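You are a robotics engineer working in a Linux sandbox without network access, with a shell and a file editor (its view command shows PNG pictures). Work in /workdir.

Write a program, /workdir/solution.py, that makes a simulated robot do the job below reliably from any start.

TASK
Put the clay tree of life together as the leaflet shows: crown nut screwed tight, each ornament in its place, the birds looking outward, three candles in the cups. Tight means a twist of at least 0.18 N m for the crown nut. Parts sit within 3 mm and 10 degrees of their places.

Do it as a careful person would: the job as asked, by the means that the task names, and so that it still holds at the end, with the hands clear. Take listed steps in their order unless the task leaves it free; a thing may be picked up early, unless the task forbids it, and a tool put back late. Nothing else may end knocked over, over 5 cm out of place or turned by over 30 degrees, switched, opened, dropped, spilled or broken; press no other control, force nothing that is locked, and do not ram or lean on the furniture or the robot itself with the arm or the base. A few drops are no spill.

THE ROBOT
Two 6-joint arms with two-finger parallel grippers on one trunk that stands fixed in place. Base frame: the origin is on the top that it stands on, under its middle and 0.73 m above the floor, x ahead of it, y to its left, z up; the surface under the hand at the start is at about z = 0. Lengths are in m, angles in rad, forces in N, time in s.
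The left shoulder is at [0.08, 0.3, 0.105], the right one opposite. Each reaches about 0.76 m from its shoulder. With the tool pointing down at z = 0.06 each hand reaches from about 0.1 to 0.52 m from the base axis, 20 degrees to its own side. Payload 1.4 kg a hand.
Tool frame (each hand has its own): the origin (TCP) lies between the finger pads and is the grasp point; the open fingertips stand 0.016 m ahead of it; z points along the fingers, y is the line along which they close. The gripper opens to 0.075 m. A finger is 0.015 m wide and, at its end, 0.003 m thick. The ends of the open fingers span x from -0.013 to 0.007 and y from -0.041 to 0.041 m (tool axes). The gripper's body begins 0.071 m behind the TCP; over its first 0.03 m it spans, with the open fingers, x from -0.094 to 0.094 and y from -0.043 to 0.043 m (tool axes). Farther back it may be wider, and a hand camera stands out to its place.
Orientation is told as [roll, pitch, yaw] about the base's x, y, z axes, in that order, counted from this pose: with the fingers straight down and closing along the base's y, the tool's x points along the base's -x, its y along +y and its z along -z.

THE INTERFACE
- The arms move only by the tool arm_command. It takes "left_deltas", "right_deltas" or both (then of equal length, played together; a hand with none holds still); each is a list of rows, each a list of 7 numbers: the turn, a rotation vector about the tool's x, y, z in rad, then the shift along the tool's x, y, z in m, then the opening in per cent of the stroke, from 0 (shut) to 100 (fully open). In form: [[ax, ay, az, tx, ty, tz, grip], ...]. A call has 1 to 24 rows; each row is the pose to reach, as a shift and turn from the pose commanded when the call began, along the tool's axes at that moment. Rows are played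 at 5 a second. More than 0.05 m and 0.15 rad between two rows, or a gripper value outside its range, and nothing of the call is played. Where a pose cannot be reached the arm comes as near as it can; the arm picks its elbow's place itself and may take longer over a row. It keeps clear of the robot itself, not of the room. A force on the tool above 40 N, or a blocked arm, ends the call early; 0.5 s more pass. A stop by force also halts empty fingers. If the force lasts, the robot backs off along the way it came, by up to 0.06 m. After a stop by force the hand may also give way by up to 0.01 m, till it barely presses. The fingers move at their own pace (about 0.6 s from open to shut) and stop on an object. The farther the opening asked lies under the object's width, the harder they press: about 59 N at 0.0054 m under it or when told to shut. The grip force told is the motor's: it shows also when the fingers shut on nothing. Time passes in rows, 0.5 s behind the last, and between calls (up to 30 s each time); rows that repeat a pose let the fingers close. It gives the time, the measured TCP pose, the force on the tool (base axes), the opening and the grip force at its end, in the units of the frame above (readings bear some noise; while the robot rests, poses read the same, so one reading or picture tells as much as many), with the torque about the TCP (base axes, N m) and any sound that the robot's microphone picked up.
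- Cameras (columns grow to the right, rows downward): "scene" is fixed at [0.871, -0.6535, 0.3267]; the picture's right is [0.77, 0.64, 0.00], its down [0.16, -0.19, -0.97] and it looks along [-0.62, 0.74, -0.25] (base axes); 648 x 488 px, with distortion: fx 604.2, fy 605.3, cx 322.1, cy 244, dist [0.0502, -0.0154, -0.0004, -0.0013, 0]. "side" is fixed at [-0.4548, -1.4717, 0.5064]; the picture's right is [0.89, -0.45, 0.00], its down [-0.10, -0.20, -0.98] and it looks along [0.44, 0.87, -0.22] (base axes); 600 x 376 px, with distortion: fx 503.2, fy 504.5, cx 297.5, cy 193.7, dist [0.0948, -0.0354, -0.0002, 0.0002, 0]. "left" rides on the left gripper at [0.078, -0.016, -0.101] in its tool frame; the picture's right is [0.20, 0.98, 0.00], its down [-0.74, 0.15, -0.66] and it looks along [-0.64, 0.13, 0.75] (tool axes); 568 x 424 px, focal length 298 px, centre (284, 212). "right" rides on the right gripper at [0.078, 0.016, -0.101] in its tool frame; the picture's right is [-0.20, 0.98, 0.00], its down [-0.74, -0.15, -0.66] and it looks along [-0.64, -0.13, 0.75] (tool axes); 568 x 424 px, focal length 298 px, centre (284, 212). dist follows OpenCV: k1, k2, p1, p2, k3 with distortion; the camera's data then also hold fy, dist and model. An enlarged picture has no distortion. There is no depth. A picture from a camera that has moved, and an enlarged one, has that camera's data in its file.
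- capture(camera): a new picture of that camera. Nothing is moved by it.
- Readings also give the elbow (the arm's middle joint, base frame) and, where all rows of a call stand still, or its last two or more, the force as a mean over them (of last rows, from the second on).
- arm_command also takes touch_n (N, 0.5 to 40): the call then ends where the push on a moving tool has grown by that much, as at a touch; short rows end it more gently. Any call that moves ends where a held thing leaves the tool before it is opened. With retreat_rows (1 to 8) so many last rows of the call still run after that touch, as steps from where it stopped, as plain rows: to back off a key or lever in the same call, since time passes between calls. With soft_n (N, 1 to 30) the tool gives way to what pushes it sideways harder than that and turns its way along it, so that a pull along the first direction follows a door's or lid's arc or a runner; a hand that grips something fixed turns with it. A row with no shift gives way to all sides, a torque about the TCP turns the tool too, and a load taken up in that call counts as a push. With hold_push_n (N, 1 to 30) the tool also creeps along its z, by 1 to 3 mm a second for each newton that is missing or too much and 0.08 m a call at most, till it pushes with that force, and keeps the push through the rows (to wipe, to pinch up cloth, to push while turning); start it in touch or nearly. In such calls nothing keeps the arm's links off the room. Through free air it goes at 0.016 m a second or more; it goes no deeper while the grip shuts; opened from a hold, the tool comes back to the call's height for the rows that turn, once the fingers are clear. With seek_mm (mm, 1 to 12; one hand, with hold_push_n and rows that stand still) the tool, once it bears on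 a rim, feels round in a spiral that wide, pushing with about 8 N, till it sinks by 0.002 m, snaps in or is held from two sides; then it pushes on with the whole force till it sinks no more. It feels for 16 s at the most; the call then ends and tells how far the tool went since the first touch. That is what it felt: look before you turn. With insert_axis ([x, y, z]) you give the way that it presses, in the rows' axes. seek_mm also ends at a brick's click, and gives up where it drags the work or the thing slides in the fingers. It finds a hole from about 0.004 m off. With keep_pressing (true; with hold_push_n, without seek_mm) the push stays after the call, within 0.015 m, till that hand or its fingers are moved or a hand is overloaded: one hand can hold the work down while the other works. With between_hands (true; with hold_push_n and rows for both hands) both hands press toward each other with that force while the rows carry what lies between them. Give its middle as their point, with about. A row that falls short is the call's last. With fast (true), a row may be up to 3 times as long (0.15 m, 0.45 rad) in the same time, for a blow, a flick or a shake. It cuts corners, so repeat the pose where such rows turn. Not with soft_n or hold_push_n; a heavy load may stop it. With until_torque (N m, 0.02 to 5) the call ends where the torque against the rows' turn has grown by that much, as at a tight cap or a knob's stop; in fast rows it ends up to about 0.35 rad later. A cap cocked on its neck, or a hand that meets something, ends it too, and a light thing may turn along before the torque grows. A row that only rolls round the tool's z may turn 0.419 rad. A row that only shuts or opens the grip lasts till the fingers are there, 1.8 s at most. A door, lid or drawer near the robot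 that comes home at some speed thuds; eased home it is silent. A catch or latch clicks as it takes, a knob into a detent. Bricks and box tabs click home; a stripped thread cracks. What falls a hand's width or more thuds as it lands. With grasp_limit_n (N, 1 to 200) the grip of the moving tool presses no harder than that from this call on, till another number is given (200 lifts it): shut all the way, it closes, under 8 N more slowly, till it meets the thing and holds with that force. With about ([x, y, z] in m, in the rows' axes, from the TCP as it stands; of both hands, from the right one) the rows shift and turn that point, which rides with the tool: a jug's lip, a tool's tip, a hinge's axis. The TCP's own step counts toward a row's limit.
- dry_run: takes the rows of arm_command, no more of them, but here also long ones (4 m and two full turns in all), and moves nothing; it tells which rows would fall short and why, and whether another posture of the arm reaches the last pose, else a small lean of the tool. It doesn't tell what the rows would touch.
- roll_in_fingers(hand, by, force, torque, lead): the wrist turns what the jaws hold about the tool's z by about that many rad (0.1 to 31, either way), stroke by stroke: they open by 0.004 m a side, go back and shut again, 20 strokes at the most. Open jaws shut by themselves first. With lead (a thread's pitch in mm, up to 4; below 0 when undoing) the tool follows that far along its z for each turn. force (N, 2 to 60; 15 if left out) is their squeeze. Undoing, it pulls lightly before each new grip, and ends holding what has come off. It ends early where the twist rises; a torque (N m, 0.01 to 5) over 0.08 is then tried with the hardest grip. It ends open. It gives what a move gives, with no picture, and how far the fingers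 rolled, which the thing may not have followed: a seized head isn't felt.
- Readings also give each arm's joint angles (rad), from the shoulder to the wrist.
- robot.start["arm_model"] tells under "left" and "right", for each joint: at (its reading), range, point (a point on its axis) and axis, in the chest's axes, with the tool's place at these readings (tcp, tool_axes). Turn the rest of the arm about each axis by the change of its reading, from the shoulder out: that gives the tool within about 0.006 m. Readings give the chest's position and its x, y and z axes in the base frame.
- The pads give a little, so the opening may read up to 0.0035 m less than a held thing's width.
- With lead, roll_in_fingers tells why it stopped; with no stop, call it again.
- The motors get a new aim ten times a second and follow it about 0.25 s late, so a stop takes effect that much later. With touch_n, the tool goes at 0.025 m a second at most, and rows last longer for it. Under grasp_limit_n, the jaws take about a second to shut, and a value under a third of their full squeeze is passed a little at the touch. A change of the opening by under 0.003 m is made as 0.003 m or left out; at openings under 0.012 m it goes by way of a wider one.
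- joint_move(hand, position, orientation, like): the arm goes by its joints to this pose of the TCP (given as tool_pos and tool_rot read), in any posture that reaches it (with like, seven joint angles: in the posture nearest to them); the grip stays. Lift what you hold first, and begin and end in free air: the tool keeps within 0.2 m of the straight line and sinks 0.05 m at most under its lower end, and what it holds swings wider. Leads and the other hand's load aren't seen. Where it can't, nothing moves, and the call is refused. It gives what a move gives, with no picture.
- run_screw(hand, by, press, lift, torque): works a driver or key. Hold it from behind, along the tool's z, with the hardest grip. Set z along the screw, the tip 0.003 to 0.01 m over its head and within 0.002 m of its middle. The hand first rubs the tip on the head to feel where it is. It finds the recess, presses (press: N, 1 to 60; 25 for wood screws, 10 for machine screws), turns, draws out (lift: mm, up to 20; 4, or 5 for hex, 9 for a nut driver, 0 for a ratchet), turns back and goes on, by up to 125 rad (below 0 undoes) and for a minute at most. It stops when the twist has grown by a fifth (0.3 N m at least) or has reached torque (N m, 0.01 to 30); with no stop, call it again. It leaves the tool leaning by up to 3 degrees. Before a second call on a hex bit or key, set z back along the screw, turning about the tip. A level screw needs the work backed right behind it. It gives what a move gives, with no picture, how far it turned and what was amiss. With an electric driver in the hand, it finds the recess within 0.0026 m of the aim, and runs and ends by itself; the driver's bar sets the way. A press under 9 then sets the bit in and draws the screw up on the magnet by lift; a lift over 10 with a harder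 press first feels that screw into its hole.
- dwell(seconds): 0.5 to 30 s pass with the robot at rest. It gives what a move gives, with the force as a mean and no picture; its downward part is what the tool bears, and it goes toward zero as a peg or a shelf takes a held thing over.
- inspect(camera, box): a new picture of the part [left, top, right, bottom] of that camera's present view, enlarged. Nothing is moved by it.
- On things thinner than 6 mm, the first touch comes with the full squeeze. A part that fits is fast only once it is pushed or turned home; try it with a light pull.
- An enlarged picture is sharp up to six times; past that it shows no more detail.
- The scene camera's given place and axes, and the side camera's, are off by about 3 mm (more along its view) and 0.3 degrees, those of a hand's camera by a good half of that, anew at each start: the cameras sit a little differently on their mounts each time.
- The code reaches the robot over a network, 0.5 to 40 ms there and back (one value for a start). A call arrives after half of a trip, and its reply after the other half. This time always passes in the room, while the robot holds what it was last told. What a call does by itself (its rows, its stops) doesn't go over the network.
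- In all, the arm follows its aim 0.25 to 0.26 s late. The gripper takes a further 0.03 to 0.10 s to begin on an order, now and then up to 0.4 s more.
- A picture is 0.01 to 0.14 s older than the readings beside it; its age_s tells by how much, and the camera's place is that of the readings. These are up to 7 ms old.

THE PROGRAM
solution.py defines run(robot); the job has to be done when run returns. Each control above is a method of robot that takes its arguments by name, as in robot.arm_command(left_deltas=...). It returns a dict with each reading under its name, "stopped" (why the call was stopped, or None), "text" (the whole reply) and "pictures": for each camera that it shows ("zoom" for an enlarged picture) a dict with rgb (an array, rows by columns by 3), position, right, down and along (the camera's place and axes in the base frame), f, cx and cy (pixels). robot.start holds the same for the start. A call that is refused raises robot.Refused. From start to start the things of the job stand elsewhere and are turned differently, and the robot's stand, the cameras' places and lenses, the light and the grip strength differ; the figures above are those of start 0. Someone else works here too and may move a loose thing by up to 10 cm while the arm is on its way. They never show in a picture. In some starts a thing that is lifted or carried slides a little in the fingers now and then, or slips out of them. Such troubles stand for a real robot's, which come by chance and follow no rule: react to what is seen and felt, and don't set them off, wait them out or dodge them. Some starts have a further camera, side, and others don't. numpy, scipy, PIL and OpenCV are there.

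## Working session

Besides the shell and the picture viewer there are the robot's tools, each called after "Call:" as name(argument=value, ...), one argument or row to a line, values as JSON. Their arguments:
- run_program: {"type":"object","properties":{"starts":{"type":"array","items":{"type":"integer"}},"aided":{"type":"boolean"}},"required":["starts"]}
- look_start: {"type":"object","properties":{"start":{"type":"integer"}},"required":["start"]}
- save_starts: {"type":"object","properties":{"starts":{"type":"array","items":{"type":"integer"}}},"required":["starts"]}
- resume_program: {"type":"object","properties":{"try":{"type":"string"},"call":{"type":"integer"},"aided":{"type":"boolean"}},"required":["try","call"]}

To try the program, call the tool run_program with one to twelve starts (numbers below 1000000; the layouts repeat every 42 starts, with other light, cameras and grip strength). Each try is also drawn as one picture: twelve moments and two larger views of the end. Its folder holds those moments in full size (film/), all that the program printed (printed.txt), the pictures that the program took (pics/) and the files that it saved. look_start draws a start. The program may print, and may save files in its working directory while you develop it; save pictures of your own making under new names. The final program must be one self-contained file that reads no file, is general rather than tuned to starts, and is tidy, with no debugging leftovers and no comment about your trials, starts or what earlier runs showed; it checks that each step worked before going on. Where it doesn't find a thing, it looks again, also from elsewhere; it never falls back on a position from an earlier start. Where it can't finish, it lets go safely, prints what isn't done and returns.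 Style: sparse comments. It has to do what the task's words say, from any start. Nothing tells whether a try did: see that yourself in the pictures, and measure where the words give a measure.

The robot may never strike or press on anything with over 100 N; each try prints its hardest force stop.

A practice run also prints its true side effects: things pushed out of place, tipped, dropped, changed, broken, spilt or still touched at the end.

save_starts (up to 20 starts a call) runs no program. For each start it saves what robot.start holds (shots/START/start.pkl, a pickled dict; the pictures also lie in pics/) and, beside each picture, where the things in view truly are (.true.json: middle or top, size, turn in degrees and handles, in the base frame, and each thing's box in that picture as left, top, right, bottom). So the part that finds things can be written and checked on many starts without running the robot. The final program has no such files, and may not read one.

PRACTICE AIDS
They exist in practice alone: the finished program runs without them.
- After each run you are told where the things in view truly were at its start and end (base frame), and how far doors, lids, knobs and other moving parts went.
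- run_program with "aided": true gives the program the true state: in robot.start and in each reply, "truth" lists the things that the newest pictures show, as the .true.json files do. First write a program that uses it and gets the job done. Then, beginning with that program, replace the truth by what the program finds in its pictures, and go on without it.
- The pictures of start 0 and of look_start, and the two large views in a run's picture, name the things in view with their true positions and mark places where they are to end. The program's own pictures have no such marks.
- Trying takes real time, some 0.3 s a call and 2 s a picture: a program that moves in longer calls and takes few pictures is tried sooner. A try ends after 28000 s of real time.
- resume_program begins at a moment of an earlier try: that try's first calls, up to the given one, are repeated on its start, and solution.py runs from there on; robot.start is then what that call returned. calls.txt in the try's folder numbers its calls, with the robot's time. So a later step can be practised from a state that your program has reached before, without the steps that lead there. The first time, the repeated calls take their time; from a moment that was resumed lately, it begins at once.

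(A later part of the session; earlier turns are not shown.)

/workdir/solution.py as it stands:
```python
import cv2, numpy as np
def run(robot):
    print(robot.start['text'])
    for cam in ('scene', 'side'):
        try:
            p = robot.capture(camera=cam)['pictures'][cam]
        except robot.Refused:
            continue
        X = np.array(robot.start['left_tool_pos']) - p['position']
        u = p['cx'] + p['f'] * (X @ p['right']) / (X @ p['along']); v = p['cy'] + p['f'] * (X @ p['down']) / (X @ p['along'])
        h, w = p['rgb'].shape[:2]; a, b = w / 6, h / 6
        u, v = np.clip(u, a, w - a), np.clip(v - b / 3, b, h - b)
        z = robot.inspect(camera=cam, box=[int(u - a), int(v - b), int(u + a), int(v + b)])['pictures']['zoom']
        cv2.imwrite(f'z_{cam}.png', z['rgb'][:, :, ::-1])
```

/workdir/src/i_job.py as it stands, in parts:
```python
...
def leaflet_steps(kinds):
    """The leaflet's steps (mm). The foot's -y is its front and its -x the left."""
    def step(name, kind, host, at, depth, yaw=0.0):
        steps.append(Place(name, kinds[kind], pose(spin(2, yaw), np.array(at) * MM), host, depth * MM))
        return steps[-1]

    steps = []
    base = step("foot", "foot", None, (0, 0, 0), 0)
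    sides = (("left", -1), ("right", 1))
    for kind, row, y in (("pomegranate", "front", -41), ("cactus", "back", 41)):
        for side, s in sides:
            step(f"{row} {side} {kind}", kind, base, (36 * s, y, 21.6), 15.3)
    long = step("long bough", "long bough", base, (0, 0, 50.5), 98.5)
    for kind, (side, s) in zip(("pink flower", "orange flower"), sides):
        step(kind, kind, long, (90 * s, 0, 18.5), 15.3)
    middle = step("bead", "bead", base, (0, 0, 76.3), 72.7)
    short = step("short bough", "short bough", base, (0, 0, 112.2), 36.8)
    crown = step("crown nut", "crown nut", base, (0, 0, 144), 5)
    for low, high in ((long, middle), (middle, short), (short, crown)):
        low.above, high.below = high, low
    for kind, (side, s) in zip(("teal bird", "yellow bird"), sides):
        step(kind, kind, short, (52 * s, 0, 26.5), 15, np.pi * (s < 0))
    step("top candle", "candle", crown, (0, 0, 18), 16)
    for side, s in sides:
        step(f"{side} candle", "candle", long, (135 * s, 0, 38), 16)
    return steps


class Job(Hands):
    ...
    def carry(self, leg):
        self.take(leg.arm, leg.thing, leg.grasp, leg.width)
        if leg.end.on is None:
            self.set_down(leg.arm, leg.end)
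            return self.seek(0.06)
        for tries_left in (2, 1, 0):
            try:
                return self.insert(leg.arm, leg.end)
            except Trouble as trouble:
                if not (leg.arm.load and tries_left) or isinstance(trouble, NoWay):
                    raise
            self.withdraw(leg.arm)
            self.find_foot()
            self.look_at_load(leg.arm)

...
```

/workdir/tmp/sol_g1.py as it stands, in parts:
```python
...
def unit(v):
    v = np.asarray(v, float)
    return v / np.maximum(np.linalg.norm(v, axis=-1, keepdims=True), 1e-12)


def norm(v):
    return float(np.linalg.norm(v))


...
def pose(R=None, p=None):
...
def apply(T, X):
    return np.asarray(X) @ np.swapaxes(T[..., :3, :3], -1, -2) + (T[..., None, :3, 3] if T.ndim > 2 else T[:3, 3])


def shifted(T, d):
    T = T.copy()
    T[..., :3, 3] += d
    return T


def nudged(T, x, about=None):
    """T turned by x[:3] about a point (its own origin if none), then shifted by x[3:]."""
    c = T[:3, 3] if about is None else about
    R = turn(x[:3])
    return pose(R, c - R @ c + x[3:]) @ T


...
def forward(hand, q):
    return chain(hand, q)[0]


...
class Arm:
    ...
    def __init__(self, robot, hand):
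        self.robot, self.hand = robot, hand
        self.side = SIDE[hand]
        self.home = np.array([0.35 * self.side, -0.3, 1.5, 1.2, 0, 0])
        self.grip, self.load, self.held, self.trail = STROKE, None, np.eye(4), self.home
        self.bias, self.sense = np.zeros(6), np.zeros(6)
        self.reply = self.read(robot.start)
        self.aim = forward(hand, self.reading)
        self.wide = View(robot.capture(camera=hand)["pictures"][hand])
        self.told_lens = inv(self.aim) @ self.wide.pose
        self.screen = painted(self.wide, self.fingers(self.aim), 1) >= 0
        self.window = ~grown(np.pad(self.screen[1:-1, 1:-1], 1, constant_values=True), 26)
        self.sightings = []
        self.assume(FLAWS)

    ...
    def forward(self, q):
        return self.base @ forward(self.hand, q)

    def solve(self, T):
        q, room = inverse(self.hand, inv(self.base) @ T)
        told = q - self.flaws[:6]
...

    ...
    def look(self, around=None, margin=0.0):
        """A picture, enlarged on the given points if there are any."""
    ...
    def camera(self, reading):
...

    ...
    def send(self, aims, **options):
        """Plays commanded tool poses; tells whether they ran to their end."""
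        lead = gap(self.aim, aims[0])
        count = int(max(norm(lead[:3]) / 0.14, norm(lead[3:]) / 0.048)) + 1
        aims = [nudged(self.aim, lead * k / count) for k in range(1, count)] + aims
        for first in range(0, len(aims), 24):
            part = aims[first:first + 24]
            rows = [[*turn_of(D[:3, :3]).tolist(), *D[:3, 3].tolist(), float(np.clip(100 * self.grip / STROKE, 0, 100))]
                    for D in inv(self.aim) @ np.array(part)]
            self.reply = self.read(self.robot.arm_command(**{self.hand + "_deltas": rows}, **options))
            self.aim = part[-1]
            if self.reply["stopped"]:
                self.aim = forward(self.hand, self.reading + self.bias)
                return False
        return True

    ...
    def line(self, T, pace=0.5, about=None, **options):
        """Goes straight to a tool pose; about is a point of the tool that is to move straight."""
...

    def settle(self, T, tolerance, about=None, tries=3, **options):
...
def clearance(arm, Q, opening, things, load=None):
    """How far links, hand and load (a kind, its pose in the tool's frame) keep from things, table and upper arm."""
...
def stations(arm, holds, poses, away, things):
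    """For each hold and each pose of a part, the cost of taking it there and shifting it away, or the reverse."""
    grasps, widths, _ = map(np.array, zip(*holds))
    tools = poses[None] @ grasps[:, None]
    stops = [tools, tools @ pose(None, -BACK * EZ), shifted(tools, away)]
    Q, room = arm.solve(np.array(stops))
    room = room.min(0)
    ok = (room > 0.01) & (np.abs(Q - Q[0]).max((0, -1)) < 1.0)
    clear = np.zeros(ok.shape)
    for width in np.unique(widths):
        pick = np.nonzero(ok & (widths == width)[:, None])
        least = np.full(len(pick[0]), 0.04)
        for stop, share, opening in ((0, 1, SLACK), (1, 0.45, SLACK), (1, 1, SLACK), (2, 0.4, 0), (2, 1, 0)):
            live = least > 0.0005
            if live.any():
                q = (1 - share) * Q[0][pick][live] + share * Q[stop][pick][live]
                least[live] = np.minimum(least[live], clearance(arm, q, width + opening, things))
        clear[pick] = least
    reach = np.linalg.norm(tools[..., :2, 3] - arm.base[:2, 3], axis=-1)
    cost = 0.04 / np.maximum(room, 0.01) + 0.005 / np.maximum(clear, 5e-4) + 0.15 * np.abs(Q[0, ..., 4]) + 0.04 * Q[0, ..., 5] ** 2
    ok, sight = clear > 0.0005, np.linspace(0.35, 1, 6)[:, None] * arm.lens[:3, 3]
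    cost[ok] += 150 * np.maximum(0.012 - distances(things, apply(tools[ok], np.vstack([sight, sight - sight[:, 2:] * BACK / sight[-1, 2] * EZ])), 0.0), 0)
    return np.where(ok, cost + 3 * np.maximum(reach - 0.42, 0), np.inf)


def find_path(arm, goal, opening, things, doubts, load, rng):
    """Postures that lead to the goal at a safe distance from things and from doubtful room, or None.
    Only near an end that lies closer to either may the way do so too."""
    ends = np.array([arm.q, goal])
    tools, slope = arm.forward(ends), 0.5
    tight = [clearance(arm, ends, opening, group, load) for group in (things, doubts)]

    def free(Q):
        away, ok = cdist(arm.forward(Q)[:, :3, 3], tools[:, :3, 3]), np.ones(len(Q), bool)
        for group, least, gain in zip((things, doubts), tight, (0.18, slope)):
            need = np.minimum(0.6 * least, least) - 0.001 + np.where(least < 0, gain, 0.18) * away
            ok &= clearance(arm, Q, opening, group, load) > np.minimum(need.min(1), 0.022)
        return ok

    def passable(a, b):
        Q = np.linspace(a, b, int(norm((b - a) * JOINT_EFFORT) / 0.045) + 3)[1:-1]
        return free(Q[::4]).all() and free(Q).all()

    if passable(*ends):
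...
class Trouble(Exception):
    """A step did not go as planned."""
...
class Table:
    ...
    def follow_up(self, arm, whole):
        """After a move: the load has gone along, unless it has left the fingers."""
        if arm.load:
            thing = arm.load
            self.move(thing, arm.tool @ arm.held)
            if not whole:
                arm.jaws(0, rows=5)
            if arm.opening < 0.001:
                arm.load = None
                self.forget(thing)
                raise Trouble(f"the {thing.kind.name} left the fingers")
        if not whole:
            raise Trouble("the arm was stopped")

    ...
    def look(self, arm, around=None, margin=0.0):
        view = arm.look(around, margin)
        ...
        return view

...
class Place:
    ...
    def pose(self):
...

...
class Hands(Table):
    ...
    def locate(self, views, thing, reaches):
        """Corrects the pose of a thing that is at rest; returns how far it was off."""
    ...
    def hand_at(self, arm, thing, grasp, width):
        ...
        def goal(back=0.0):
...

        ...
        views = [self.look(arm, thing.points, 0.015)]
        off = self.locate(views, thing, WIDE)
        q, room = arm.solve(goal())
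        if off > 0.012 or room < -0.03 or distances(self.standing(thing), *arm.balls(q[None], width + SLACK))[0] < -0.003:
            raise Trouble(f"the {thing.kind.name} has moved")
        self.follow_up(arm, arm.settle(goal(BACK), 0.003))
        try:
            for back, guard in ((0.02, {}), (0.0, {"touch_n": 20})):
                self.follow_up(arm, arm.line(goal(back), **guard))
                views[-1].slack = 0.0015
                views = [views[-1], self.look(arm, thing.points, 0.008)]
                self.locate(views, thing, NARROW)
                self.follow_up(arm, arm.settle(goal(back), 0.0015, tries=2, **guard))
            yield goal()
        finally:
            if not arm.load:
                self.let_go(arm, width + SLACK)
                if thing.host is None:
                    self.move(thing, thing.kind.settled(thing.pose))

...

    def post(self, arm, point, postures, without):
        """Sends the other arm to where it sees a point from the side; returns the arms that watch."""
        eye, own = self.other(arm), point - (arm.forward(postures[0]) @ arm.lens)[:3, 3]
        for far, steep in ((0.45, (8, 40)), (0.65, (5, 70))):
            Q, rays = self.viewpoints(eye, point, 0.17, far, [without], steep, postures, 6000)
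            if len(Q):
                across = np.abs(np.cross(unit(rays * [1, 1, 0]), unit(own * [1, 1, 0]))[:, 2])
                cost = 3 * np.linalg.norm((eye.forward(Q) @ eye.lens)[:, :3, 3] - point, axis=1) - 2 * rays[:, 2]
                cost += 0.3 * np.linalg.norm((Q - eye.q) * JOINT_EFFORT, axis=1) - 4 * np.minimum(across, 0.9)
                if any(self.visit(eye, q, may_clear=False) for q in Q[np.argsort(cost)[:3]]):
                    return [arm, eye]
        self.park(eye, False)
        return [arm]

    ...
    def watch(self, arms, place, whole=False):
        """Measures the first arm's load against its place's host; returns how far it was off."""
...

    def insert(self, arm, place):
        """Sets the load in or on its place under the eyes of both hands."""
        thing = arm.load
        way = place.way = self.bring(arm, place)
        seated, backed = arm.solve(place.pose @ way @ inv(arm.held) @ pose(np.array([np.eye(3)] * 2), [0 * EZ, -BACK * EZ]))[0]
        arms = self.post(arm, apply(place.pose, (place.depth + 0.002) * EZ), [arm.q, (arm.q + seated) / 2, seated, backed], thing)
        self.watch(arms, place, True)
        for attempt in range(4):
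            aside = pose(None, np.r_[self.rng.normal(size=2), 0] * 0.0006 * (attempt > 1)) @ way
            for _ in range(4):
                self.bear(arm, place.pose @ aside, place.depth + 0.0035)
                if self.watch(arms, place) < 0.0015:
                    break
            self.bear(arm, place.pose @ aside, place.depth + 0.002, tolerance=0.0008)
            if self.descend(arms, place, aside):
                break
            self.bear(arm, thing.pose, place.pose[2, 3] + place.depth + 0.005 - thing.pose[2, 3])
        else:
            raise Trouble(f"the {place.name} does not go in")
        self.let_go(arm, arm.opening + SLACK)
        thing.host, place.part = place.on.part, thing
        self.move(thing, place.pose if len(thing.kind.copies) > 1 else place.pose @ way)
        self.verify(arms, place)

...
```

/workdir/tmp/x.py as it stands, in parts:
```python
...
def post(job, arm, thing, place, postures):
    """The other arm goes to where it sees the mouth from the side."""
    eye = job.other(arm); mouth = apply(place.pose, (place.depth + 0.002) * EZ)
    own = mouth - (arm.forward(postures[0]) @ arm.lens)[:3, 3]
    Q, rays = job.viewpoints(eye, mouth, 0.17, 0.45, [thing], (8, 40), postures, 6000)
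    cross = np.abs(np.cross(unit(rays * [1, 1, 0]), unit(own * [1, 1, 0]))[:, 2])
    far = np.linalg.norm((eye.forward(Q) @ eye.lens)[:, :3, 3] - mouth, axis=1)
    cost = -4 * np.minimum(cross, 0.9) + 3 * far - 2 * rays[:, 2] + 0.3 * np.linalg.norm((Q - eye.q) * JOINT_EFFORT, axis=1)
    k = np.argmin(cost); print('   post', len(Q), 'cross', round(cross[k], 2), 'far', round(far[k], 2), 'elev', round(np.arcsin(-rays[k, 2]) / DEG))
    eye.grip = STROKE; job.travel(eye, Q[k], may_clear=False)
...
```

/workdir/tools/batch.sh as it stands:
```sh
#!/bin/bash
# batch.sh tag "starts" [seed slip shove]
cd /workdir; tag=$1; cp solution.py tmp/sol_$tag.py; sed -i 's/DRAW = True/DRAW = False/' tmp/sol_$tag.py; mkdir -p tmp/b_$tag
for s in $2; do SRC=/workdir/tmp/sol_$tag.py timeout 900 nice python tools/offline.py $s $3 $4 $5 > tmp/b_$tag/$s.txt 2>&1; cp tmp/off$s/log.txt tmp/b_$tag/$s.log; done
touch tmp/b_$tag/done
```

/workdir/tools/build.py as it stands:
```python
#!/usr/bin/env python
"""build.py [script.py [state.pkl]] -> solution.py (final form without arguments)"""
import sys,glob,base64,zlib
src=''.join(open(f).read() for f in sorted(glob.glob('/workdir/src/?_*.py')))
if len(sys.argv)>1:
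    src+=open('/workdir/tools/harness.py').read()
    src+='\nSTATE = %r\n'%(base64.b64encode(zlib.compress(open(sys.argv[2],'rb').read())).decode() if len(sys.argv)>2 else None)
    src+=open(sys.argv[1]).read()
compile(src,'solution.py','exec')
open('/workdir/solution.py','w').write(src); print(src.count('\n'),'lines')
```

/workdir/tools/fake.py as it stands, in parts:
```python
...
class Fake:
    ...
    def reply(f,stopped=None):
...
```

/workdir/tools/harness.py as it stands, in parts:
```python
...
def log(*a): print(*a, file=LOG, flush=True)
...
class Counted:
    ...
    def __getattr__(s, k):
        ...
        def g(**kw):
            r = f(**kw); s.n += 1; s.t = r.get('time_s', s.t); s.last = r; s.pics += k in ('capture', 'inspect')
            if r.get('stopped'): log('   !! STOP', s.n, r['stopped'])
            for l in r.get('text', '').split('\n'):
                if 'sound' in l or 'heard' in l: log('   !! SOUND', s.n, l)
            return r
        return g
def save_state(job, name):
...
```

View /workdir/tmp/m1.png

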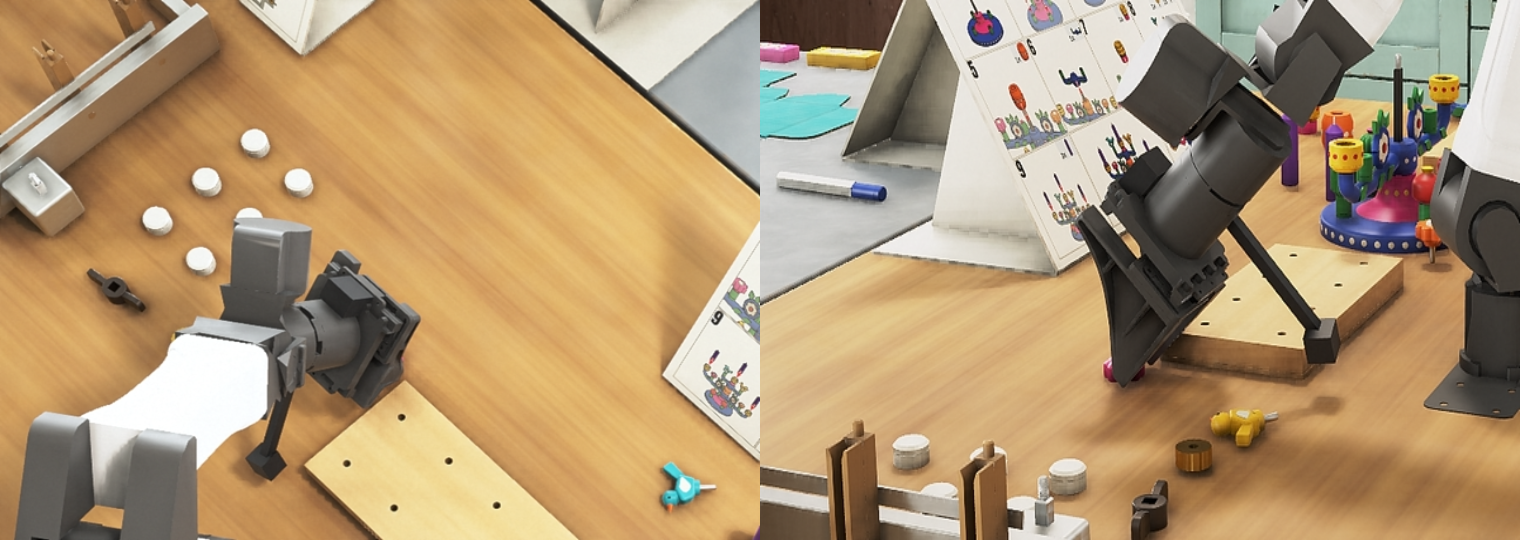

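```bash
cd /workdir && cp -r src tmp/src_031 && python - <<'E'
import sys; sys.path.insert(0,'tools'); from ed import sub
sub('e','''            if self.reply["stopped"]:
''','''            if self.reply["stopped"] or "out of reach" in self.reply["text"]:
''')
sub('e','''        self.sightings = []
''','''        self.sightings, self.mishaps = [], []
''')
sub('e','''        lead = gap(self.aim, aims[0])
        count = int(max(norm(lead[:3]) / 0.14, norm(lead[3:]) / 0.048)) + 1
        aims = [nudged(self.aim, lead * k / count) for k in range(1, count)] + aims
        for first in range(0, len(aims), 24):
            part = aims[first:first + 24]
''','''        steps = []
        for A, B in zip([self.aim] + aims, aims):
            x = gap(A, B)
            count = int(max(norm(x[:3]) / 0.145, norm(x[3:]) / 0.049)) + 1
            steps += [nudged(A, x * k / count) for k in range(1, count)] + [B]
        for first in range(0, len(steps), 24):
            part = steps[first:first + 24]
''')
sub('g','''        if not whole:
            raise Trouble("the arm was stopped")
''','''        if not whole:
            arm.mishaps.append(arm.q)
            raise Trouble("the arm was stopped")
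''')
sub('f','''    reach = np.linalg.norm(tools[..., :2, 3] - arm.base[:2, 3], axis=-1)
''','''    reach = np.linalg.norm(tools[..., :2, 3] - arm.base[:2, 3], axis=-1)
''')
sub('f','''    ok, sight = clear''','''    rail = (tools @ [-0.04, 0, -0.03, 1])[..., :3] - BASE[arm.hand]
    cost += 120 * np.maximum(0.155 - np.linalg.norm(rail - np.minimum(rail[..., 2:], 0.06) * EZ, axis=-1), 0)
    cost += sum(2 * np.exp(-10 * ((Q[0] - q) ** 2).sum(-1)) for q in arm.mishaps)
    ok, sight = clear''')
sub('f','''    tight = [clearance(arm, ends, opening, group, load) for group in (things, doubts)]

    def free(Q):
        away, ok = cdist(arm.forward(Q)[:, :3, 3], tools[:, :3, 3]), np.ones(len(Q), bool)
''','''    tight = [clearance(arm, ends, opening, group, load) for group in (things, doubts)]
    room = min(arm.solve(tools)[1].min() - 0.01, 0.02)

    def free(Q):
        away, ok = cdist(arm.forward(Q)[:, :3, 3], tools[:, :3, 3]), arm.solve(arm.forward(Q))[1] > room
''')
sub('h','''                self.follow_up(arm, arm.line(goal(back), **guard))
                views[-1].slack = 0.0015
                views = [views[-1], self.look(arm, thing.points, 0.008)]
                self.locate(views, thing, NARROW)
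                self.follow_up(arm, arm.settle(goal(back), 0.0015, tries=2, **guard))
''','''                whole, views[-1].slack = arm.line(goal(back), **guard), 0.0015
                views = [views[-1], self.look(arm, thing.points, 0.008)]
                self.locate(views, thing, NARROW)
                whole = whole and arm.settle(goal(back), 0.0015, tries=2, **guard)
                self.follow_up(arm, whole or back == 0 and norm(gap(arm.tool, goal())[3:]) < 0.004)
''')
sub('h','''    def post(self, arm, point, postures, without):
        """Sends the other arm to where it sees a point from the side; returns the arms that watch."""''','''    def post(self, arm, point, postures, without, square=0.9):
        """Sends the other arm to where it sees a point from the side; returns the arms that watch.
        Square is the sine of the angle wanted between the two cameras' views."""''')
sub('h','''- 4 * np.minimum(across, 0.9)
''','''+ 4 * np.abs(np.minimum(across, 0.9) - square)
''')
sub('h','''    def insert(self, arm, place):
        """Sets the load in or on its place under the eyes of both hands."""''','''    def insert(self, arm, place, retries):
        """Sets the load in or on its place under the eyes of both hands. If it meets the rim, it is tried farther on and
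        farther back along its own camera's view, which tells least about that."""''')
sub('h','''        arms = self.post(arm, apply(place.pose, (place.depth + 0.002) * EZ), [arm.q, (arm.q + seated) / 2, seated, backed], thing)
        self.watch(arms, place, True)
        for attempt in range(4):
            aside = pose(None, np.r_[self.rng.normal(size=2), 0] * 0.0006 * (attempt > 1)) @ way
''','''        mouth = apply(place.pose, (place.depth + 0.002) * EZ)
        arms = self.post(arm, mouth, [arm.q, (arm.q + seated) / 2, seated, backed], thing, 0.65 if retries else 0.9)
        onward = unit((mouth - arm.camera(arm.reading)[:3, 3]) * [1, 1, 0]) @ place.pose[:3, :3]
        self.watch(arms, place, True)
        for step in (0, 0, 1, -1):
            aside = shifted(way, step * (0.002 + 0.0015 * retries) * onward)
''')
sub('i','''        for tries_left in (2, 1, 0):
            try:
                return self.insert(leg.arm, leg.end)
            except Trouble as trouble:
                if not (leg.arm.load and tries_left) or isinstance(trouble, NoWay):
''','''        for retries in range(3):
            try:
                return self.insert(leg.arm, leg.end, retries)
            except Trouble as trouble:
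                if not leg.arm.load or retries == 2 or isinstance(trouble, NoWay):
''')
sub('tools/harness.py','''            for l in r.get('text', '').split('\\n'):
''','''            for l in r.get('text', '').split('\\n'):
                if 'out of reach' in l: log('   !! REACH', s.n, l)
''')
E
python tools/build.py tmp/empty.py; wc -l solution.py; nohup tools/batch.sh a "32 14" > /dev/null 2>&1 &
sleep 420; cd /workdir; grep -h "RESULT\|HITS\|Error" tmp/b_a/*.txt | cut -c1-250
```

```text
2612 lines
2612 solution.py
HITS 0 []
RESULT 0 OK [] True
HITS 0 []
RESULT 1 OK [] True
HITS 0 []
RESULT 10 OK [] True
HITS 0 []
RESULT 11 OK [] True
HITS 0 []
RESULT 12 OK [] True
HITS 0 []
RESULT 13 OK [] True
HITS 0 []
RESULT 14 OK [] True
HITS 0 []
RESULT 15 FAIL ['yellow bird', 'top candle', 'left candle', 'right candle'] True
HITS 0 []
RESULT 16 OK [] True
HITS 0 []
RESULT 17 OK [] True
HITS 0 []
RESULT 18 FAIL ['teal bird', 'yellow bird', 'top candle', 'left candle', 'right candle'] True
HITS 0 []
RESULT 19 OK [] True
HITS 1 [(299.5, 'right', 'long bough', np.float64(-0.0136))]
RESULT 2 FAIL ['teal bird', 'yellow bird', 'top candle', 'left candle', 'right candle'] True
HITS 0 []
RESULT 20 OK [] True
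HITS 3 [(326.5, 'right', 'long bough', np.float64(-0.014)), (326.7, 'right', 'long bough', np.float64(-0.016)), (326.9, 'right', 'long bough', np.float64(-0.0098))]
RESULT 21 OK [] True
HITS 0 []
RESULT 22 OK [] True
HITS 0 []
RESULT 23 OK [] True
HITS 0 []
RESULT 24 OK [] True
HITS 7 [(312.4, 'right', 'crown nut', np.float64(-0.006)), (312.6, 'right', 'crown nut', np.float64(-0.008)), (312.8, 'right', 'crown nut', np.float64(-0.008)), (313.0, 'right', 'crown nut', np.float64(-0.008)), (313.7, 'right', 'crown nut', np.float
RESULT 25 OK [] True
HITS 0 []
RESULT 26 OK [] True
HITS 0 []
RESULT 27 OK [] True
HITS 0 []
RESULT 28 OK [] True
HITS 0 []
RESULT 29 OK [] True
HITS 0 []
RESULT 3 FAIL ['teal bird', 'yellow bird', 'top candle', 'left candle', 'right candle'] True
HITS 0 []
RESULT 30 OK [] True
HITS 0 []
RESULT 31 FAIL ['front right pomegranate', 'back left cactus', 'back right cactus', 'long bough', 'pink flower', 'orange flower', 'bead', 'short bough', 'crown nut', 'teal bird', 'yellow bird', 'top candle', 'left candle', 'right candle'] False
HITS 0 []
RESULT 32 OK [] True
HITS 4 [(284.2, 'right', 'table', np.float64(-0.0026)), (284.4, 'right', 'table', np.float64(-0.004)), (284.6, 'right', 'table', np.float64(-0.004)), (285.3, 'right', 'table', np.float64(-0.004))]
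RESULT 33 FAIL ['orange flower', 'bead', 'short bough', 'crown nut', 'teal bird', 'yellow bird', 'top candle', 'left candle', 'right candle'] False
HITS 0 []
RESULT 34 FAIL ['yellow bird', 'top candle', 'left candle', 'right candle'] True
HITS 0 []
RESULT 35 OK [] True
HITS 0 []
RESULT 36 OK [] True
HITS 0 []
RESULT 37 FAIL ['front right pomegranate', 'back left cactus', 'back right cactus', 'long bough', 'pink flower', 'orange flower', 'bead', 'short bough', 'crown nut', 'teal bird', 'yellow bird', 'top candle', 'left candle', 'right candle'] False
HITS 0 []
RESULT 38 FAIL ['yellow bird', 'top candle', 'left candle', 'right candle'] True
HITS 0 []
RESULT 39 FAIL ['yellow bird', 'top candle', 'left candle', 'right candle'] True
HITS 0 []
RESULT 4 OK [] True
HITS 0 []
RESULT 40 FAIL ['yellow bird', 'top candle', 'left candle', 'right candle'] True
HITS 0 []
RESULT 41 OK [] True
HITS 0 []
RESULT 5 OK [] True
HITS 0 []
RESULT 6 FAIL ['pink flower', 'orange flower', 'bead', 'short bough', 'crown nut', 'teal bird', 'yellow bird', 'top candle', 'left candle', 'right candle'] False
HITS 0 []
RESULT 7 FAIL ['orange flower', 'bead', 'short bough', 'crown nut', 'teal bird', 'yellow bird', 'top candle', 'left candle', 'right candle'] False
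HITS 0 []
RESULT 8 OK [] True
HITS 0 []
RESULT 9 OK [] True
```

```bash
cd /workdir; ls -lt tmp/b_a | head -6; pgrep -f offline.py; for s in 32 14; do grep -h "RESULT\|HITS\|Error" tmp/b_a/$s.txt | cut -c1-200; grep -c TROUBLE tmp/b_a/$s.log; done
```

```text
total 2144
-rw-r--r-- 1 agent agent 63134 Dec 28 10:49 14.log
-rw-r--r-- 1 agent agent     0 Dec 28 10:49 done
-rw-r--r-- 1 agent agent  1586 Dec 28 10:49 14.txt
-rw-r--r-- 1 agent agent 64175 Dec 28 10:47 32.log
-rw-r--r-- 1 agent agent  1487 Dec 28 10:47 32.txt
HITS 0 []
RESULT 32 OK [] True
0
HITS 0 []
RESULT 14 OK [] True
0
```

Call:
run_program(
  starts=[158,72,83,47,48,53,59,61,62],
)

```text
start 158: the program ran to its end; ended at 1546 s after 1069 calls; force stops 0; side effects: none; picture: runs/036_start158/film.png
truly, at the start (base frame, m): tree foot middle [0.276, -0.126, 0.075], turned -87.0 degrees; long bough middle [0.464, 0.226, 0.031], turned 90.0 degrees; trunk bead middle [0.376, 0.061, 0.018], turned 159.0 degrees; short bough middle [0.394, -0.41, 0.021], turned -166.0 degrees; clay cactus middle [0.134, -0.029, 0.026], turned 94.0 degrees; clay pomegranate middle [0.154, 0.28, 0.02], turned 170.0 degrees; clay flower middle [0.056, 0.169, 0.016], turned -84.0 degrees; clay bird middle [0.409, -0.072, 0.007], turned -168.0 degrees; clay bird middle [0.414, -0.008, 0.015], turned 7.0 degrees; clay flower middle [0.13, 0.131, 0.016], turned 26.0 degrees; clay cactus middle [0.131, 0.037, 0.026], turned -126.0 degrees; clay pomegranate middle [0.384, 0.244, 0.02], turned 7.0 degrees; purple candle middle [0.159, -0.179, 0.034], turned 83.0 degrees; purple candle middle [0.139, -0.373, 0.034], turned -41.0 degrees; purple candle middle [0.392, -0.299, 0.034], turned 27.0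 degrees; crown nut middle [0.278, -0.249, 0.017], turned -83.0 degrees
truly, at the end (base frame, m): tree foot middle [0.274, -0.091, 0.075], turned -73.0 degrees; long bough middle [0.274, -0.09, 0.081], turned 107.0 degrees; trunk bead middle [0.273, -0.091, 0.094], turned -125.0 degrees; short bough middle [0.273, -0.09, 0.133], turned -73.0 degrees; clay cactus middle [0.323, -0.113, 0.047], turned -27.0 degrees; clay pomegranate middle [0.245, -0.137, 0.041], turned -98.0 degrees; clay flower middle [0.3, -0.177, 0.085], turned 121.0 degrees; clay bird middle [0.259, -0.045, 0.163], turned 107.0 degrees; clay bird middle [0.287, -0.137, 0.163], turned -77.0 degrees; clay flower middle [0.248, -0.004, 0.085], turned -30.0 degrees; clay cactus middle [0.302, -0.044, 0.047], turned -177.0 degrees; clay pomegranate middle [0.224, -0.068, 0.041], turned -72.0 degrees; purple candle middle [0.235, 0.039, 0.122], turned 98.0 degrees; purple candle middle [0.313, -0.22, 0.122], turned -86.0 degrees; purple candle middle [0.274, -0.091, 0.19], turned 69.0 degrees; crown nut middle [0.274, -0.091, 0.155], turned -112.0 degrees
front right pomegranate: the arm was stopped
front right pomegranate: the pomegranate is not held so that it can be put down there
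orange flower: the arm was stopped
short bough: the short bough is not where it was
teal bird: the arm was stopped
The tree of life is put together.
[call 1069 t 1546 real 2310] pics 427

start 72: the program ran to its end; ended at 1454 s after 1020 calls; force stops 0; side effects: none; picture: runs/036_start72/film.png
truly, at the start (base frame, m): tree foot middle [0.302, -0.083, 0.075], turned -98.0 degrees; long bough middle [0.477, 0.216, 0.031], turned -93.0 degrees; trunk bead middle [0.329, -0.206, 0.018], turned -102.0 degrees; short bough middle [0.19, -0.513, 0.021], turned 13.0 degrees; clay cactus middle [0.535, 0.227, 0.026], turned -158.0 degrees; clay pomegranate middle [0.416, 0.056, 0.02], turned -180.0 degrees; clay flower middle [0.259, 0.025, 0.01], turned -114.0 degrees; clay bird middle [0.153, -0.04, 0.007], turned -108.0 degrees; clay bird middle [0.308, 0.379, 0.007], turned 179.0 degrees; clay flower middle [0.186, 0.089, 0.016], turned -178.0 degrees; clay cactus middle [0.187, 0.332, 0.026], turned 5.0 degrees; clay pomegranate middle [0.435, -0.094, 0.02], turned -139.0 degrees; purple candle middle [0.475, -0.334, 0.034], turned -128.0 degrees; purple candle middle [0.458, -0.038, 0.034], turned 68.0 degrees; purple candle middle [0.435, -0.209, 0.034], turned 25.0 degrees; crown nut middle [0.163, 0.029, 0.017], turned -165.0 degrees
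truly, at the end (base frame, m): tree foot middle [0.279, -0.016, 0.075], turned -130.0 degrees; long bough middle [0.278, -0.016, 0.081], turned -130.0 degrees; trunk bead middle [0.279, -0.016, 0.094], turned -110.0 degrees; short bough middle [0.279, -0.016, 0.133], turned 49.0 degrees; clay cactus middle [0.287, -0.069, 0.047], turned 153.0 degrees; clay pomegranate middle [0.224, -0.016, 0.041], turned 120.0 degrees; clay flower middle [0.221, -0.085, 0.085], turned 4.0 degrees; clay bird middle [0.31, 0.021, 0.163], turned 49.0 degrees; clay bird middle [0.247, -0.052, 0.163], turned -131.0 degrees; clay flower middle [0.335, 0.053, 0.085], turned 154.0 degrees; clay cactus middle [0.334, -0.015, 0.047], turned -40.0 degrees; clay pomegranate middle [0.271, 0.038, 0.041], turned 125.0 degrees; purple candle middle [0.192, -0.12, 0.122], turned -68.0 degrees; purple candle middle [0.278, -0.015, 0.19], turned 75.0 degrees; purple candle middle [0.365, 0.088, 0.122], turned 44.0 degrees; crown nut middle [0.279, -0.016, 0.155], turned 113.0 degrees
long bough: the long bough is not where it was
bead: the fingers did not close as they should
bead: the teal bird has moved
The tree of life is put together.
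[call 1020 t 1454 real 2196] pics 411

start 83: the program ran to its end; ended at 1367 s after 967 calls; force stops 0; side effects: none; picture: runs/036_start83/film.png
truly, at the start (base frame, m): tree foot middle [0.311, 0.019, 0.075], turned 2.0 degrees; long bough middle [0.47, 0.272, 0.031], turned -90.0 degrees; trunk bead middle [0.181, -0.293, 0.018], turned -72.0 degrees; short bough middle [0.42, -0.166, 0.021], turned -52.0 degrees; clay cactus middle [0.413, 0.223, 0.026], turned 90.0 degrees; clay pomegranate middle [0.152, 0.146, 0.02], turned -56.0 degrees; clay flower middle [0.165, -0.069, 0.016], turned -26.0 degrees; clay bird middle [0.411, 0.271, 0.007], turned 131.0 degrees; clay bird middle [0.246, 0.134, 0.007], turned -113.0 degrees; clay flower middle [0.348, 0.122, 0.016], turned -6.0 degrees; clay cactus middle [0.47, -0.033, 0.026], turned 29.0 degrees; clay pomegranate middle [0.211, 0.46, 0.02], turned -132.0 degrees; purple candle middle [0.114, -0.153, 0.034], turned -120.0 degrees; purple candle middle [0.413, -0.29, 0.034], turned 11.0 degrees; purple candle middle [0.479, -0.271, 0.034], turned 33.0 degrees; crown nut middle [0.253, -0.128, 0.017], turned 56.0 degrees
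truly, at the end (base frame, m): tree foot middle [0.288, 0.011, 0.075], turned -102.0 degrees; long bough middle [0.288, 0.011, 0.081], turned -102.0 degrees; trunk bead middle [0.288, 0.011, 0.094], turned -64.0 degrees; short bough middle [0.288, 0.011, 0.133], turned 78.0 degrees; clay cactus middle [0.335, 0.038, 0.047], turned 168.0 degrees; clay pomegranate middle [0.255, 0.055, 0.041], turned 152.0 degrees; clay flower middle [0.27, -0.076, 0.085], turned -42.0 degrees; clay bird middle [0.297, 0.058, 0.163], turned 77.0 degrees; clay bird middle [0.278, -0.036, 0.163], turned -102.0 degrees; clay flower middle [0.307, 0.099, 0.085], turned 47.0 degrees; clay cactus middle [0.32, -0.033, 0.047], turned -86.0 degrees; clay pomegranate middle [0.24, -0.016, 0.041], turned 34.0 degrees; purple candle middle [0.288, 0.012, 0.19], turned -74.0 degrees; purple candle middle [0.316, 0.143, 0.122], turned 70.0 degrees; purple candle middle [0.26, -0.121, 0.122], turned 62.0 degrees; crown nut middle [0.288, 0.011, 0.155], turned -23.0 degrees
long bough: the long bough is not where it was
The tree of life is put together.
[call 967 t 1367 real 2228] pics 400

start 47: the program ran to its end; ended at 1347 s after 959 calls; force stops 0; side effects: none; picture: runs/036_start47/film.png
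truly, at the start (base frame, m): tree foot middle [0.308, -0.194, 0.075], turned -139.0 degrees; long bough middle [0.544, 0.165, 0.031], turned -5.0 degrees; trunk bead middle [0.207, -0.36, 0.018], turned 154.0 degrees; short bough middle [0.44, -0.401, 0.021], turned 170.0 degrees; clay cactus middle [0.498, 0.002, 0.026], turned -109.0 degrees; clay pomegranate middle [0.298, 0.291, 0.02], turned 105.0 degrees; clay flower middle [0.448, -0.113, 0.016], turned 166.0 degrees; clay bird middle [0.348, -0.373, 0.007], turned 38.0 degrees; clay bird middle [0.445, -0.029, 0.007], turned -90.0 degrees; clay flower middle [0.32, 0.208, 0.016], turned -88.0 degrees; clay cactus middle [0.167, 0.079, 0.026], turned 116.0 degrees; clay pomegranate middle [0.068, -0.101, 0.02], turned -56.0 degrees; purple candle middle [0.489, -0.277, 0.034], turned -92.0 degrees; purple candle middle [0.486, -0.456, 0.034], turned -58.0 degrees; purple candle middle [0.506, -0.551, 0.034], turned -32.0 degrees; crown nut middle [0.486, -0.186, 0.017], turned -33.0 degrees
truly, at the end (base frame, m): tree foot middle [0.278, -0.142, 0.075], turned -115.0 degrees; long bough middle [0.277, -0.141, 0.081], turned -115.0 degrees; trunk bead middle [0.277, -0.142, 0.094], turned -113.0 degrees; short bough middle [0.278, -0.142, 0.133], turned -115.0 degrees; clay cactus middle [0.3, -0.191, 0.047], turned -10.0 degrees; clay pomegranate middle [0.225, -0.157, 0.041], turned 100.0 degrees; clay flower middle [0.239, -0.223, 0.085], turned 139.0 degrees; clay bird middle [0.298, -0.098, 0.163], turned 65.0 degrees; clay bird middle [0.257, -0.186, 0.163], turned -112.0 degrees; clay flower middle [0.316, -0.06, 0.085], turned -100.0 degrees; clay cactus middle [0.33, -0.127, 0.047], turned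 37.0 degrees; clay pomegranate middle [0.255, -0.092, 0.041], turned -16.0 degrees; purple candle middle [0.278, -0.143, 0.19], turned -65.0 degrees; purple candle middle [0.335, -0.019, 0.122], turned -9.0 degrees; purple candle middle [0.219, -0.263, 0.122], turned -7.0 degrees; crown nut middle [0.278, -0.142, 0.155], turned -77.0 degrees
The tree of life is put together.
[call 959 t 1347 real 2100] pics 387

start 48: the program ran to its end; ended at 1263 s after 882 calls; force stops 0; side effects: none; picture: runs/036_start48/film.png
truly, at the start (base frame, m): tree foot middle [0.197, -0.045, 0.075], turned -173.0 degrees; long bough middle [0.429, 0.261, 0.031], turned 87.0 degrees; trunk bead middle [0.4, -0.205, 0.018], turned 171.0 degrees; short bough middle [0.356, -0.089, 0.021], turned -99.0 degrees; clay cactus middle [0.261, 0.38, 0.026], turned -10.0 degrees; clay pomegranate middle [0.059, 0.09, 0.02], turned -75.0 degrees; clay flower middle [0.345, 0.137, 0.016], turned 10.0 degrees; clay bird middle [0.34, 0.195, 0.007], turned 16.0 degrees; clay bird middle [0.465, -0.05, 0.007], turned 115.0 degrees; clay flower middle [0.418, 0.033, 0.016], turned 157.0 degrees; clay cactus middle [0.131, 0.28, 0.026], turned 92.0 degrees; clay pomegranate middle [0.325, 0.359, 0.02], turned 36.0 degrees; purple candle middle [0.009, -0.102, 0.034], turned 95.0 degrees; purple candle middle [0.079, -0.122, 0.034], turned 121.0 degrees; purple candle middle [0.24, -0.198, 0.034], turned 124.0 degrees; crown nut middle [0.425, -0.088, 0.017], turned 170.0 degrees
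truly, at the end (base frame, m): tree foot middle [0.248, 0.009, 0.075], turned -108.0 degrees; long bough middle [0.248, 0.008, 0.081], turned 73.0 degrees; trunk bead middle [0.247, 0.009, 0.094], turned -154.0 degrees; short bough middle [0.248, 0.008, 0.133], turned -108.0 degrees; clay cactus middle [0.299, 0.03, 0.047], turned -108.0 degrees; clay pomegranate middle [0.198, -0.013, 0.041], turned 58.0 degrees; clay flower middle [0.223, -0.079, 0.085], turned -17.0 degrees; clay bird middle [0.263, 0.054, 0.163], turned 72.0 degrees; clay bird middle [0.233, -0.037, 0.163], turned -108.0 degrees; clay flower middle [0.273, 0.094, 0.085], turned 118.0 degrees; clay cactus middle [0.276, -0.038, 0.047], turned 102.0 degrees; clay pomegranate middle [0.22, 0.056, 0.041], turned 146.0 degrees; purple candle middle [0.21, -0.121, 0.122], turned 57.0 degrees; purple candle middle [0.248, 0.008, 0.19], turned 48.0 degrees; purple candle middle [0.286, 0.138, 0.122], turned 132.0 degrees; crown nut middle [0.248, 0.009, 0.155], turned 135.0 degrees
The tree of life is put together.
[call 882 t 1263 real 2018] pics 365

start 53: the program ran to its end; ended at 1457 s after 1076 calls; force stops 0; side effects: none; picture: runs/036_start53/film.png
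truly, at the start (base frame, m): tree foot middle [0.31, -0.065, 0.075], turned -2.0 degrees; long bough middle [0.491, 0.147, 0.031], turned -91.0 degrees; trunk bead middle [0.409, -0.327, 0.018], turned -160.0 degrees; short bough middle [0.475, -0.283, 0.021], turned -96.0 degrees; clay cactus middle [0.16, 0.012, 0.026], turned -116.0 degrees; clay pomegranate middle [0.636, 0.157, 0.02], turned -155.0 degrees; clay flower middle [0.155, 0.202, 0.016], turned -52.0 degrees; clay bird middle [0.429, 0.2, 0.007], turned -88.0 degrees; clay bird middle [0.198, 0.199, 0.007], turned 101.0 degrees; clay flower middle [0.132, 0.09, 0.016], turned 101.0 degrees; clay cactus middle [0.432, 0.082, 0.026], turned -74.0 degrees; clay pomegranate middle [0.451, -0.041, 0.02], turned 23.0 degrees; purple candle middle [0.387, -0.392, 0.034], turned 142.0 degrees; purple candle middle [0.465, -0.395, 0.034], turned -176.0 degrees; purple candle middle [0.328, -0.182, 0.034], turned -85.0 degrees; crown nut middle [0.188, -0.106, 0.017], turned 134.0 degrees
truly, at the end (base frame, m): tree foot middle [0.298, -0.041, 0.075], turned 46.0 degrees; long bough middle [0.299, -0.041, 0.081], turned -134.0 degrees; trunk bead middle [0.298, -0.041, 0.094], turned -96.0 degrees; short bough middle [0.298, -0.041, 0.133], turned 46.0 degrees; clay cactus middle [0.353, -0.044, 0.047], turned 152.0 degrees; clay pomegranate middle [0.244, -0.038, 0.041], turned -158.0 degrees; clay flower middle [0.236, -0.106, 0.085], turned -60.0 degrees; clay bird middle [0.332, -0.007, 0.163], turned 46.0 degrees; clay bird middle [0.264, -0.076, 0.163], turned -135.0 degrees; clay flower middle [0.362, 0.023, 0.085], turned 31.0 degrees; clay cactus middle [0.303, -0.096, 0.047], turned -90.0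 degrees; clay pomegranate middle [0.294, 0.013, 0.041], turned -12.0 degrees; purple candle middle [0.393, 0.055, 0.122], turned 173.0 degrees; purple candle middle [0.205, -0.138, 0.122], turned -126.0 degrees; purple candle middle [0.299, -0.042, 0.19], turned -75.0 degrees; crown nut middle [0.298, -0.041, 0.155], turned 82.0 degrees
front right pomegranate: the pomegranate is not where it was
front right pomegranate: the pomegranate does not show in the fingers
The tree of life is put together.
[call 1076 t 1457 real 2266] pics 478

start 59: the program ran to its end; ended at 1535 s after 1062 calls; force stops 0; side effects: none; picture: runs/036_start59/film.png
truly, at the start (base frame, m): tree foot middle [0.337, -0.204, 0.075], turned -82.0 degrees; long bough middle [0.456, 0.207, 0.031], turned -105.0 degrees; trunk bead middle [0.187, -0.265, 0.018], turned 59.0 degrees; short bough middle [0.452, -0.405, 0.021], turned 177.0 degrees; clay cactus middle [0.084, 0.092, 0.026], turned -165.0 degrees; clay pomegranate middle [0.085, -0.016, 0.02], turned 129.0 degrees; clay flower middle [0.173, -0.064, 0.016], turned -102.0 degrees; clay bird middle [0.145, -0.084, 0.007], turned -94.0 degrees; clay bird middle [0.421, -0.073, 0.007], turned 98.0 degrees; clay flower middle [0.353, 0.248, 0.016], turned 135.0 degrees; clay cactus middle [0.439, -0.013, 0.026], turned -88.0 degrees; clay pomegranate middle [0.559, 0.08, 0.02], turned 55.0 degrees; purple candle middle [0.241, -0.462, 0.034], turned 78.0 degrees; purple candle middle [0.132, -0.416, 0.034], turned 178.0 degrees; purple candle middle [0.373, -0.472, 0.034], turned -151.0 degrees; crown nut middle [0.396, -0.52, 0.017], turned -20.0 degrees
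truly, at the end (base frame, m): tree foot middle [0.31, -0.132, 0.075], turned -116.0 degrees; long bough middle [0.309, -0.132, 0.081], turned -117.0 degrees; trunk bead middle [0.309, -0.132, 0.094], turned 122.0 degrees; short bough middle [0.31, -0.131, 0.133], turned -116.0 degrees; clay cactus middle [0.362, -0.117, 0.047], turned 169.0 degrees; clay pomegranate middle [0.288, -0.082, 0.041], turned -66.0 degrees; clay flower middle [0.268, -0.212, 0.085], turned -101.0 degrees; clay bird middle [0.331, -0.088, 0.163], turned 66.0 degrees; clay bird middle [0.288, -0.175, 0.163], turned -113.0 degrees; clay flower middle [0.351, -0.052, 0.085], turned 48.0 degrees; clay cactus middle [0.331, -0.182, 0.047], turned 140.0 degrees; clay pomegranate middle [0.257, -0.147, 0.041], turned 70.0 degrees; purple candle middle [0.309, -0.132, 0.19], turned 160.0 degrees; purple candle middle [0.371, -0.012, 0.122], turned -46.0 degrees; purple candle middle [0.246, -0.252, 0.122], turned -111.0 degrees; crown nut middle [0.31, -0.132, 0.155], turned 39.0 degrees
bead: the bead is not where it was
bead: the bead is not where it was
bead: the bead is not where it was
bead: the bead is not where it was
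bead: the bead is not where it was
bead: the bead is not where it was
yellow bird: the yellow bird is not where it was
The tree of life is put together.
[call 1062 t 1535 real 2160] pics 448

start 61: the program ran to its end; ended at 1334 s after 971 calls; force stops 0; side effects: none; picture: runs/036_start61/film.png
truly, at the start (base frame, m): tree foot middle [0.308, -0.092, 0.075], turned -98.0 degrees; long bough middle [0.474, 0.188, 0.031], turned -87.0 degrees; trunk bead middle [0.472, -0.204, 0.018], turned -66.0 degrees; short bough middle [0.451, -0.392, 0.021], turned -9.0 degrees; clay cactus middle [0.142, 0.25, 0.026], turned -21.0 degrees; clay pomegranate middle [0.206, 0.319, 0.02], turned 102.0 degrees; clay flower middle [0.167, 0.058, 0.016], turned -73.0 degrees; clay bird middle [0.407, -0.086, 0.007], turned -84.0 degrees; clay bird middle [0.235, 0.0, 0.007], turned 26.0 degrees; clay flower middle [0.402, 0.264, 0.016], turned -3.0 degrees; clay cactus middle [0.384, 0.358, 0.026], turned -35.0 degrees; clay pomegranate middle [0.399, 0.216, 0.02], turned 84.0 degrees; purple candle middle [0.199, -0.104, 0.034], turned -4.0 degrees; purple candle middle [0.204, -0.329, 0.034], turned 82.0 degrees; purple candle middle [0.361, -0.222, 0.034], turned 79.0 degrees; crown nut middle [0.166, -0.214, 0.017], turned -167.0 degrees
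truly, at the end (base frame, m): tree foot middle [0.311, -0.086, 0.075], turned -117.0 degrees; long bough middle [0.31, -0.087, 0.081], turned -118.0 degrees; trunk bead middle [0.311, -0.087, 0.094], turned -76.0 degrees; short bough middle [0.31, -0.087, 0.133], turned 63.0 degrees; clay cactus middle [0.331, -0.137, 0.047], turned -68.0 degrees; clay pomegranate middle [0.291, -0.036, 0.041], turned -8.0 degrees; clay flower middle [0.268, -0.166, 0.085], turned -102.0 degrees; clay bird middle [0.333, -0.044, 0.163], turned 63.0 degrees; clay bird middle [0.289, -0.129, 0.163], turned -117.0 degrees; clay flower middle [0.353, -0.007, 0.085], turned -102.0 degrees; clay cactus middle [0.364, -0.073, 0.047], turned -162.0 degrees; clay pomegranate middle [0.258, -0.1, 0.041], turned 86.0 degrees; purple candle middle [0.374, 0.032, 0.122], turned 32.0 degrees; purple candle middle [0.246, -0.206, 0.122], turned -158.0 degrees; purple candle middle [0.311, -0.087, 0.19], turned 52.0 degrees; crown nut middle [0.311, -0.086, 0.155], turned 157.0 degrees
The tree of life is put together.
[call 971 t 1334 real 2191] pics 395

start 62: the program ran to its end; ended at 1387 s after 977 calls; force stops 0; side effects: none; picture: runs/036_start62/film.png
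truly, at the start (base frame, m): tree foot middle [0.205, 0.049, 0.075], turned -121.0 degrees; long bough middle [0.492, 0.361, 0.031], turned 94.0 degrees; trunk bead middle [0.444, 0.103, 0.018], turned -5.0 degrees; short bough middle [0.443, -0.226, 0.021], turned 147.0 degrees; clay cactus middle [0.114, 0.389, 0.026], turned -81.0 degrees; clay pomegranate middle [0.288, 0.202, 0.02], turned -80.0 degrees; clay flower middle [0.202, 0.235, 0.016], turned -27.0 degrees; clay bird middle [0.387, 0.188, 0.007], turned 120.0 degrees; clay bird middle [0.42, 0.408, 0.007], turned -136.0 degrees; clay flower middle [0.208, 0.484, 0.016], turned -174.0 degrees; clay cactus middle [0.436, 0.566, 0.026], turned -171.0 degrees; clay pomegranate middle [0.372, 0.035, 0.02], turned 151.0 degrees; purple candle middle [0.246, -0.129, 0.034], turned 49.0 degrees; purple candle middle [0.244, -0.263, 0.034], turned 33.0 degrees; purple candle middle [0.175, -0.212, 0.034], turned -175.0 degrees; crown nut middle [0.429, 0.296, 0.017], turned 38.0 degrees
truly, at the end (base frame, m): tree foot middle [0.252, -0.007, 0.075], turned -113.0 degrees; long bough middle [0.253, -0.007, 0.081], turned 68.0 degrees; trunk bead middle [0.252, -0.006, 0.094], turned -72.0 degrees; short bough middle [0.252, -0.007, 0.133], turned -113.0 degrees; clay cactus middle [0.276, -0.056, 0.047], turned -53.0 degrees; clay pomegranate middle [0.201, -0.024, 0.041], turned -116.0 degrees; clay flower middle [0.22, -0.091, 0.085], turned -50.0 degrees; clay bird middle [0.272, 0.038, 0.163], turned 67.0 degrees; clay bird middle [0.233, -0.051, 0.163], turned -113.0 degrees; clay flower middle [0.286, 0.076, 0.085], turned 67.0 degrees; clay cactus middle [0.304, 0.01, 0.047], turned 52.0 degrees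; clay pomegranate middle [0.229, 0.042, 0.041], turned 133.0 degrees; purple candle middle [0.252, -0.007, 0.19], turned 58.0 degrees; purple candle middle [0.202, -0.133, 0.122], turned 118.0 degrees; purple candle middle [0.303, 0.118, 0.122], turned -176.0 degrees; crown nut middle [0.252, -0.007, 0.155], turned -60.0 degrees
back right cactus: the arm was stopped
back right cactus: the arm was stopped
back right cactus: the arm was stopped
long bough: the long bough is not where it was
The tree of life is put together.
[call 977 t 1387 real 2158] pics 388
```

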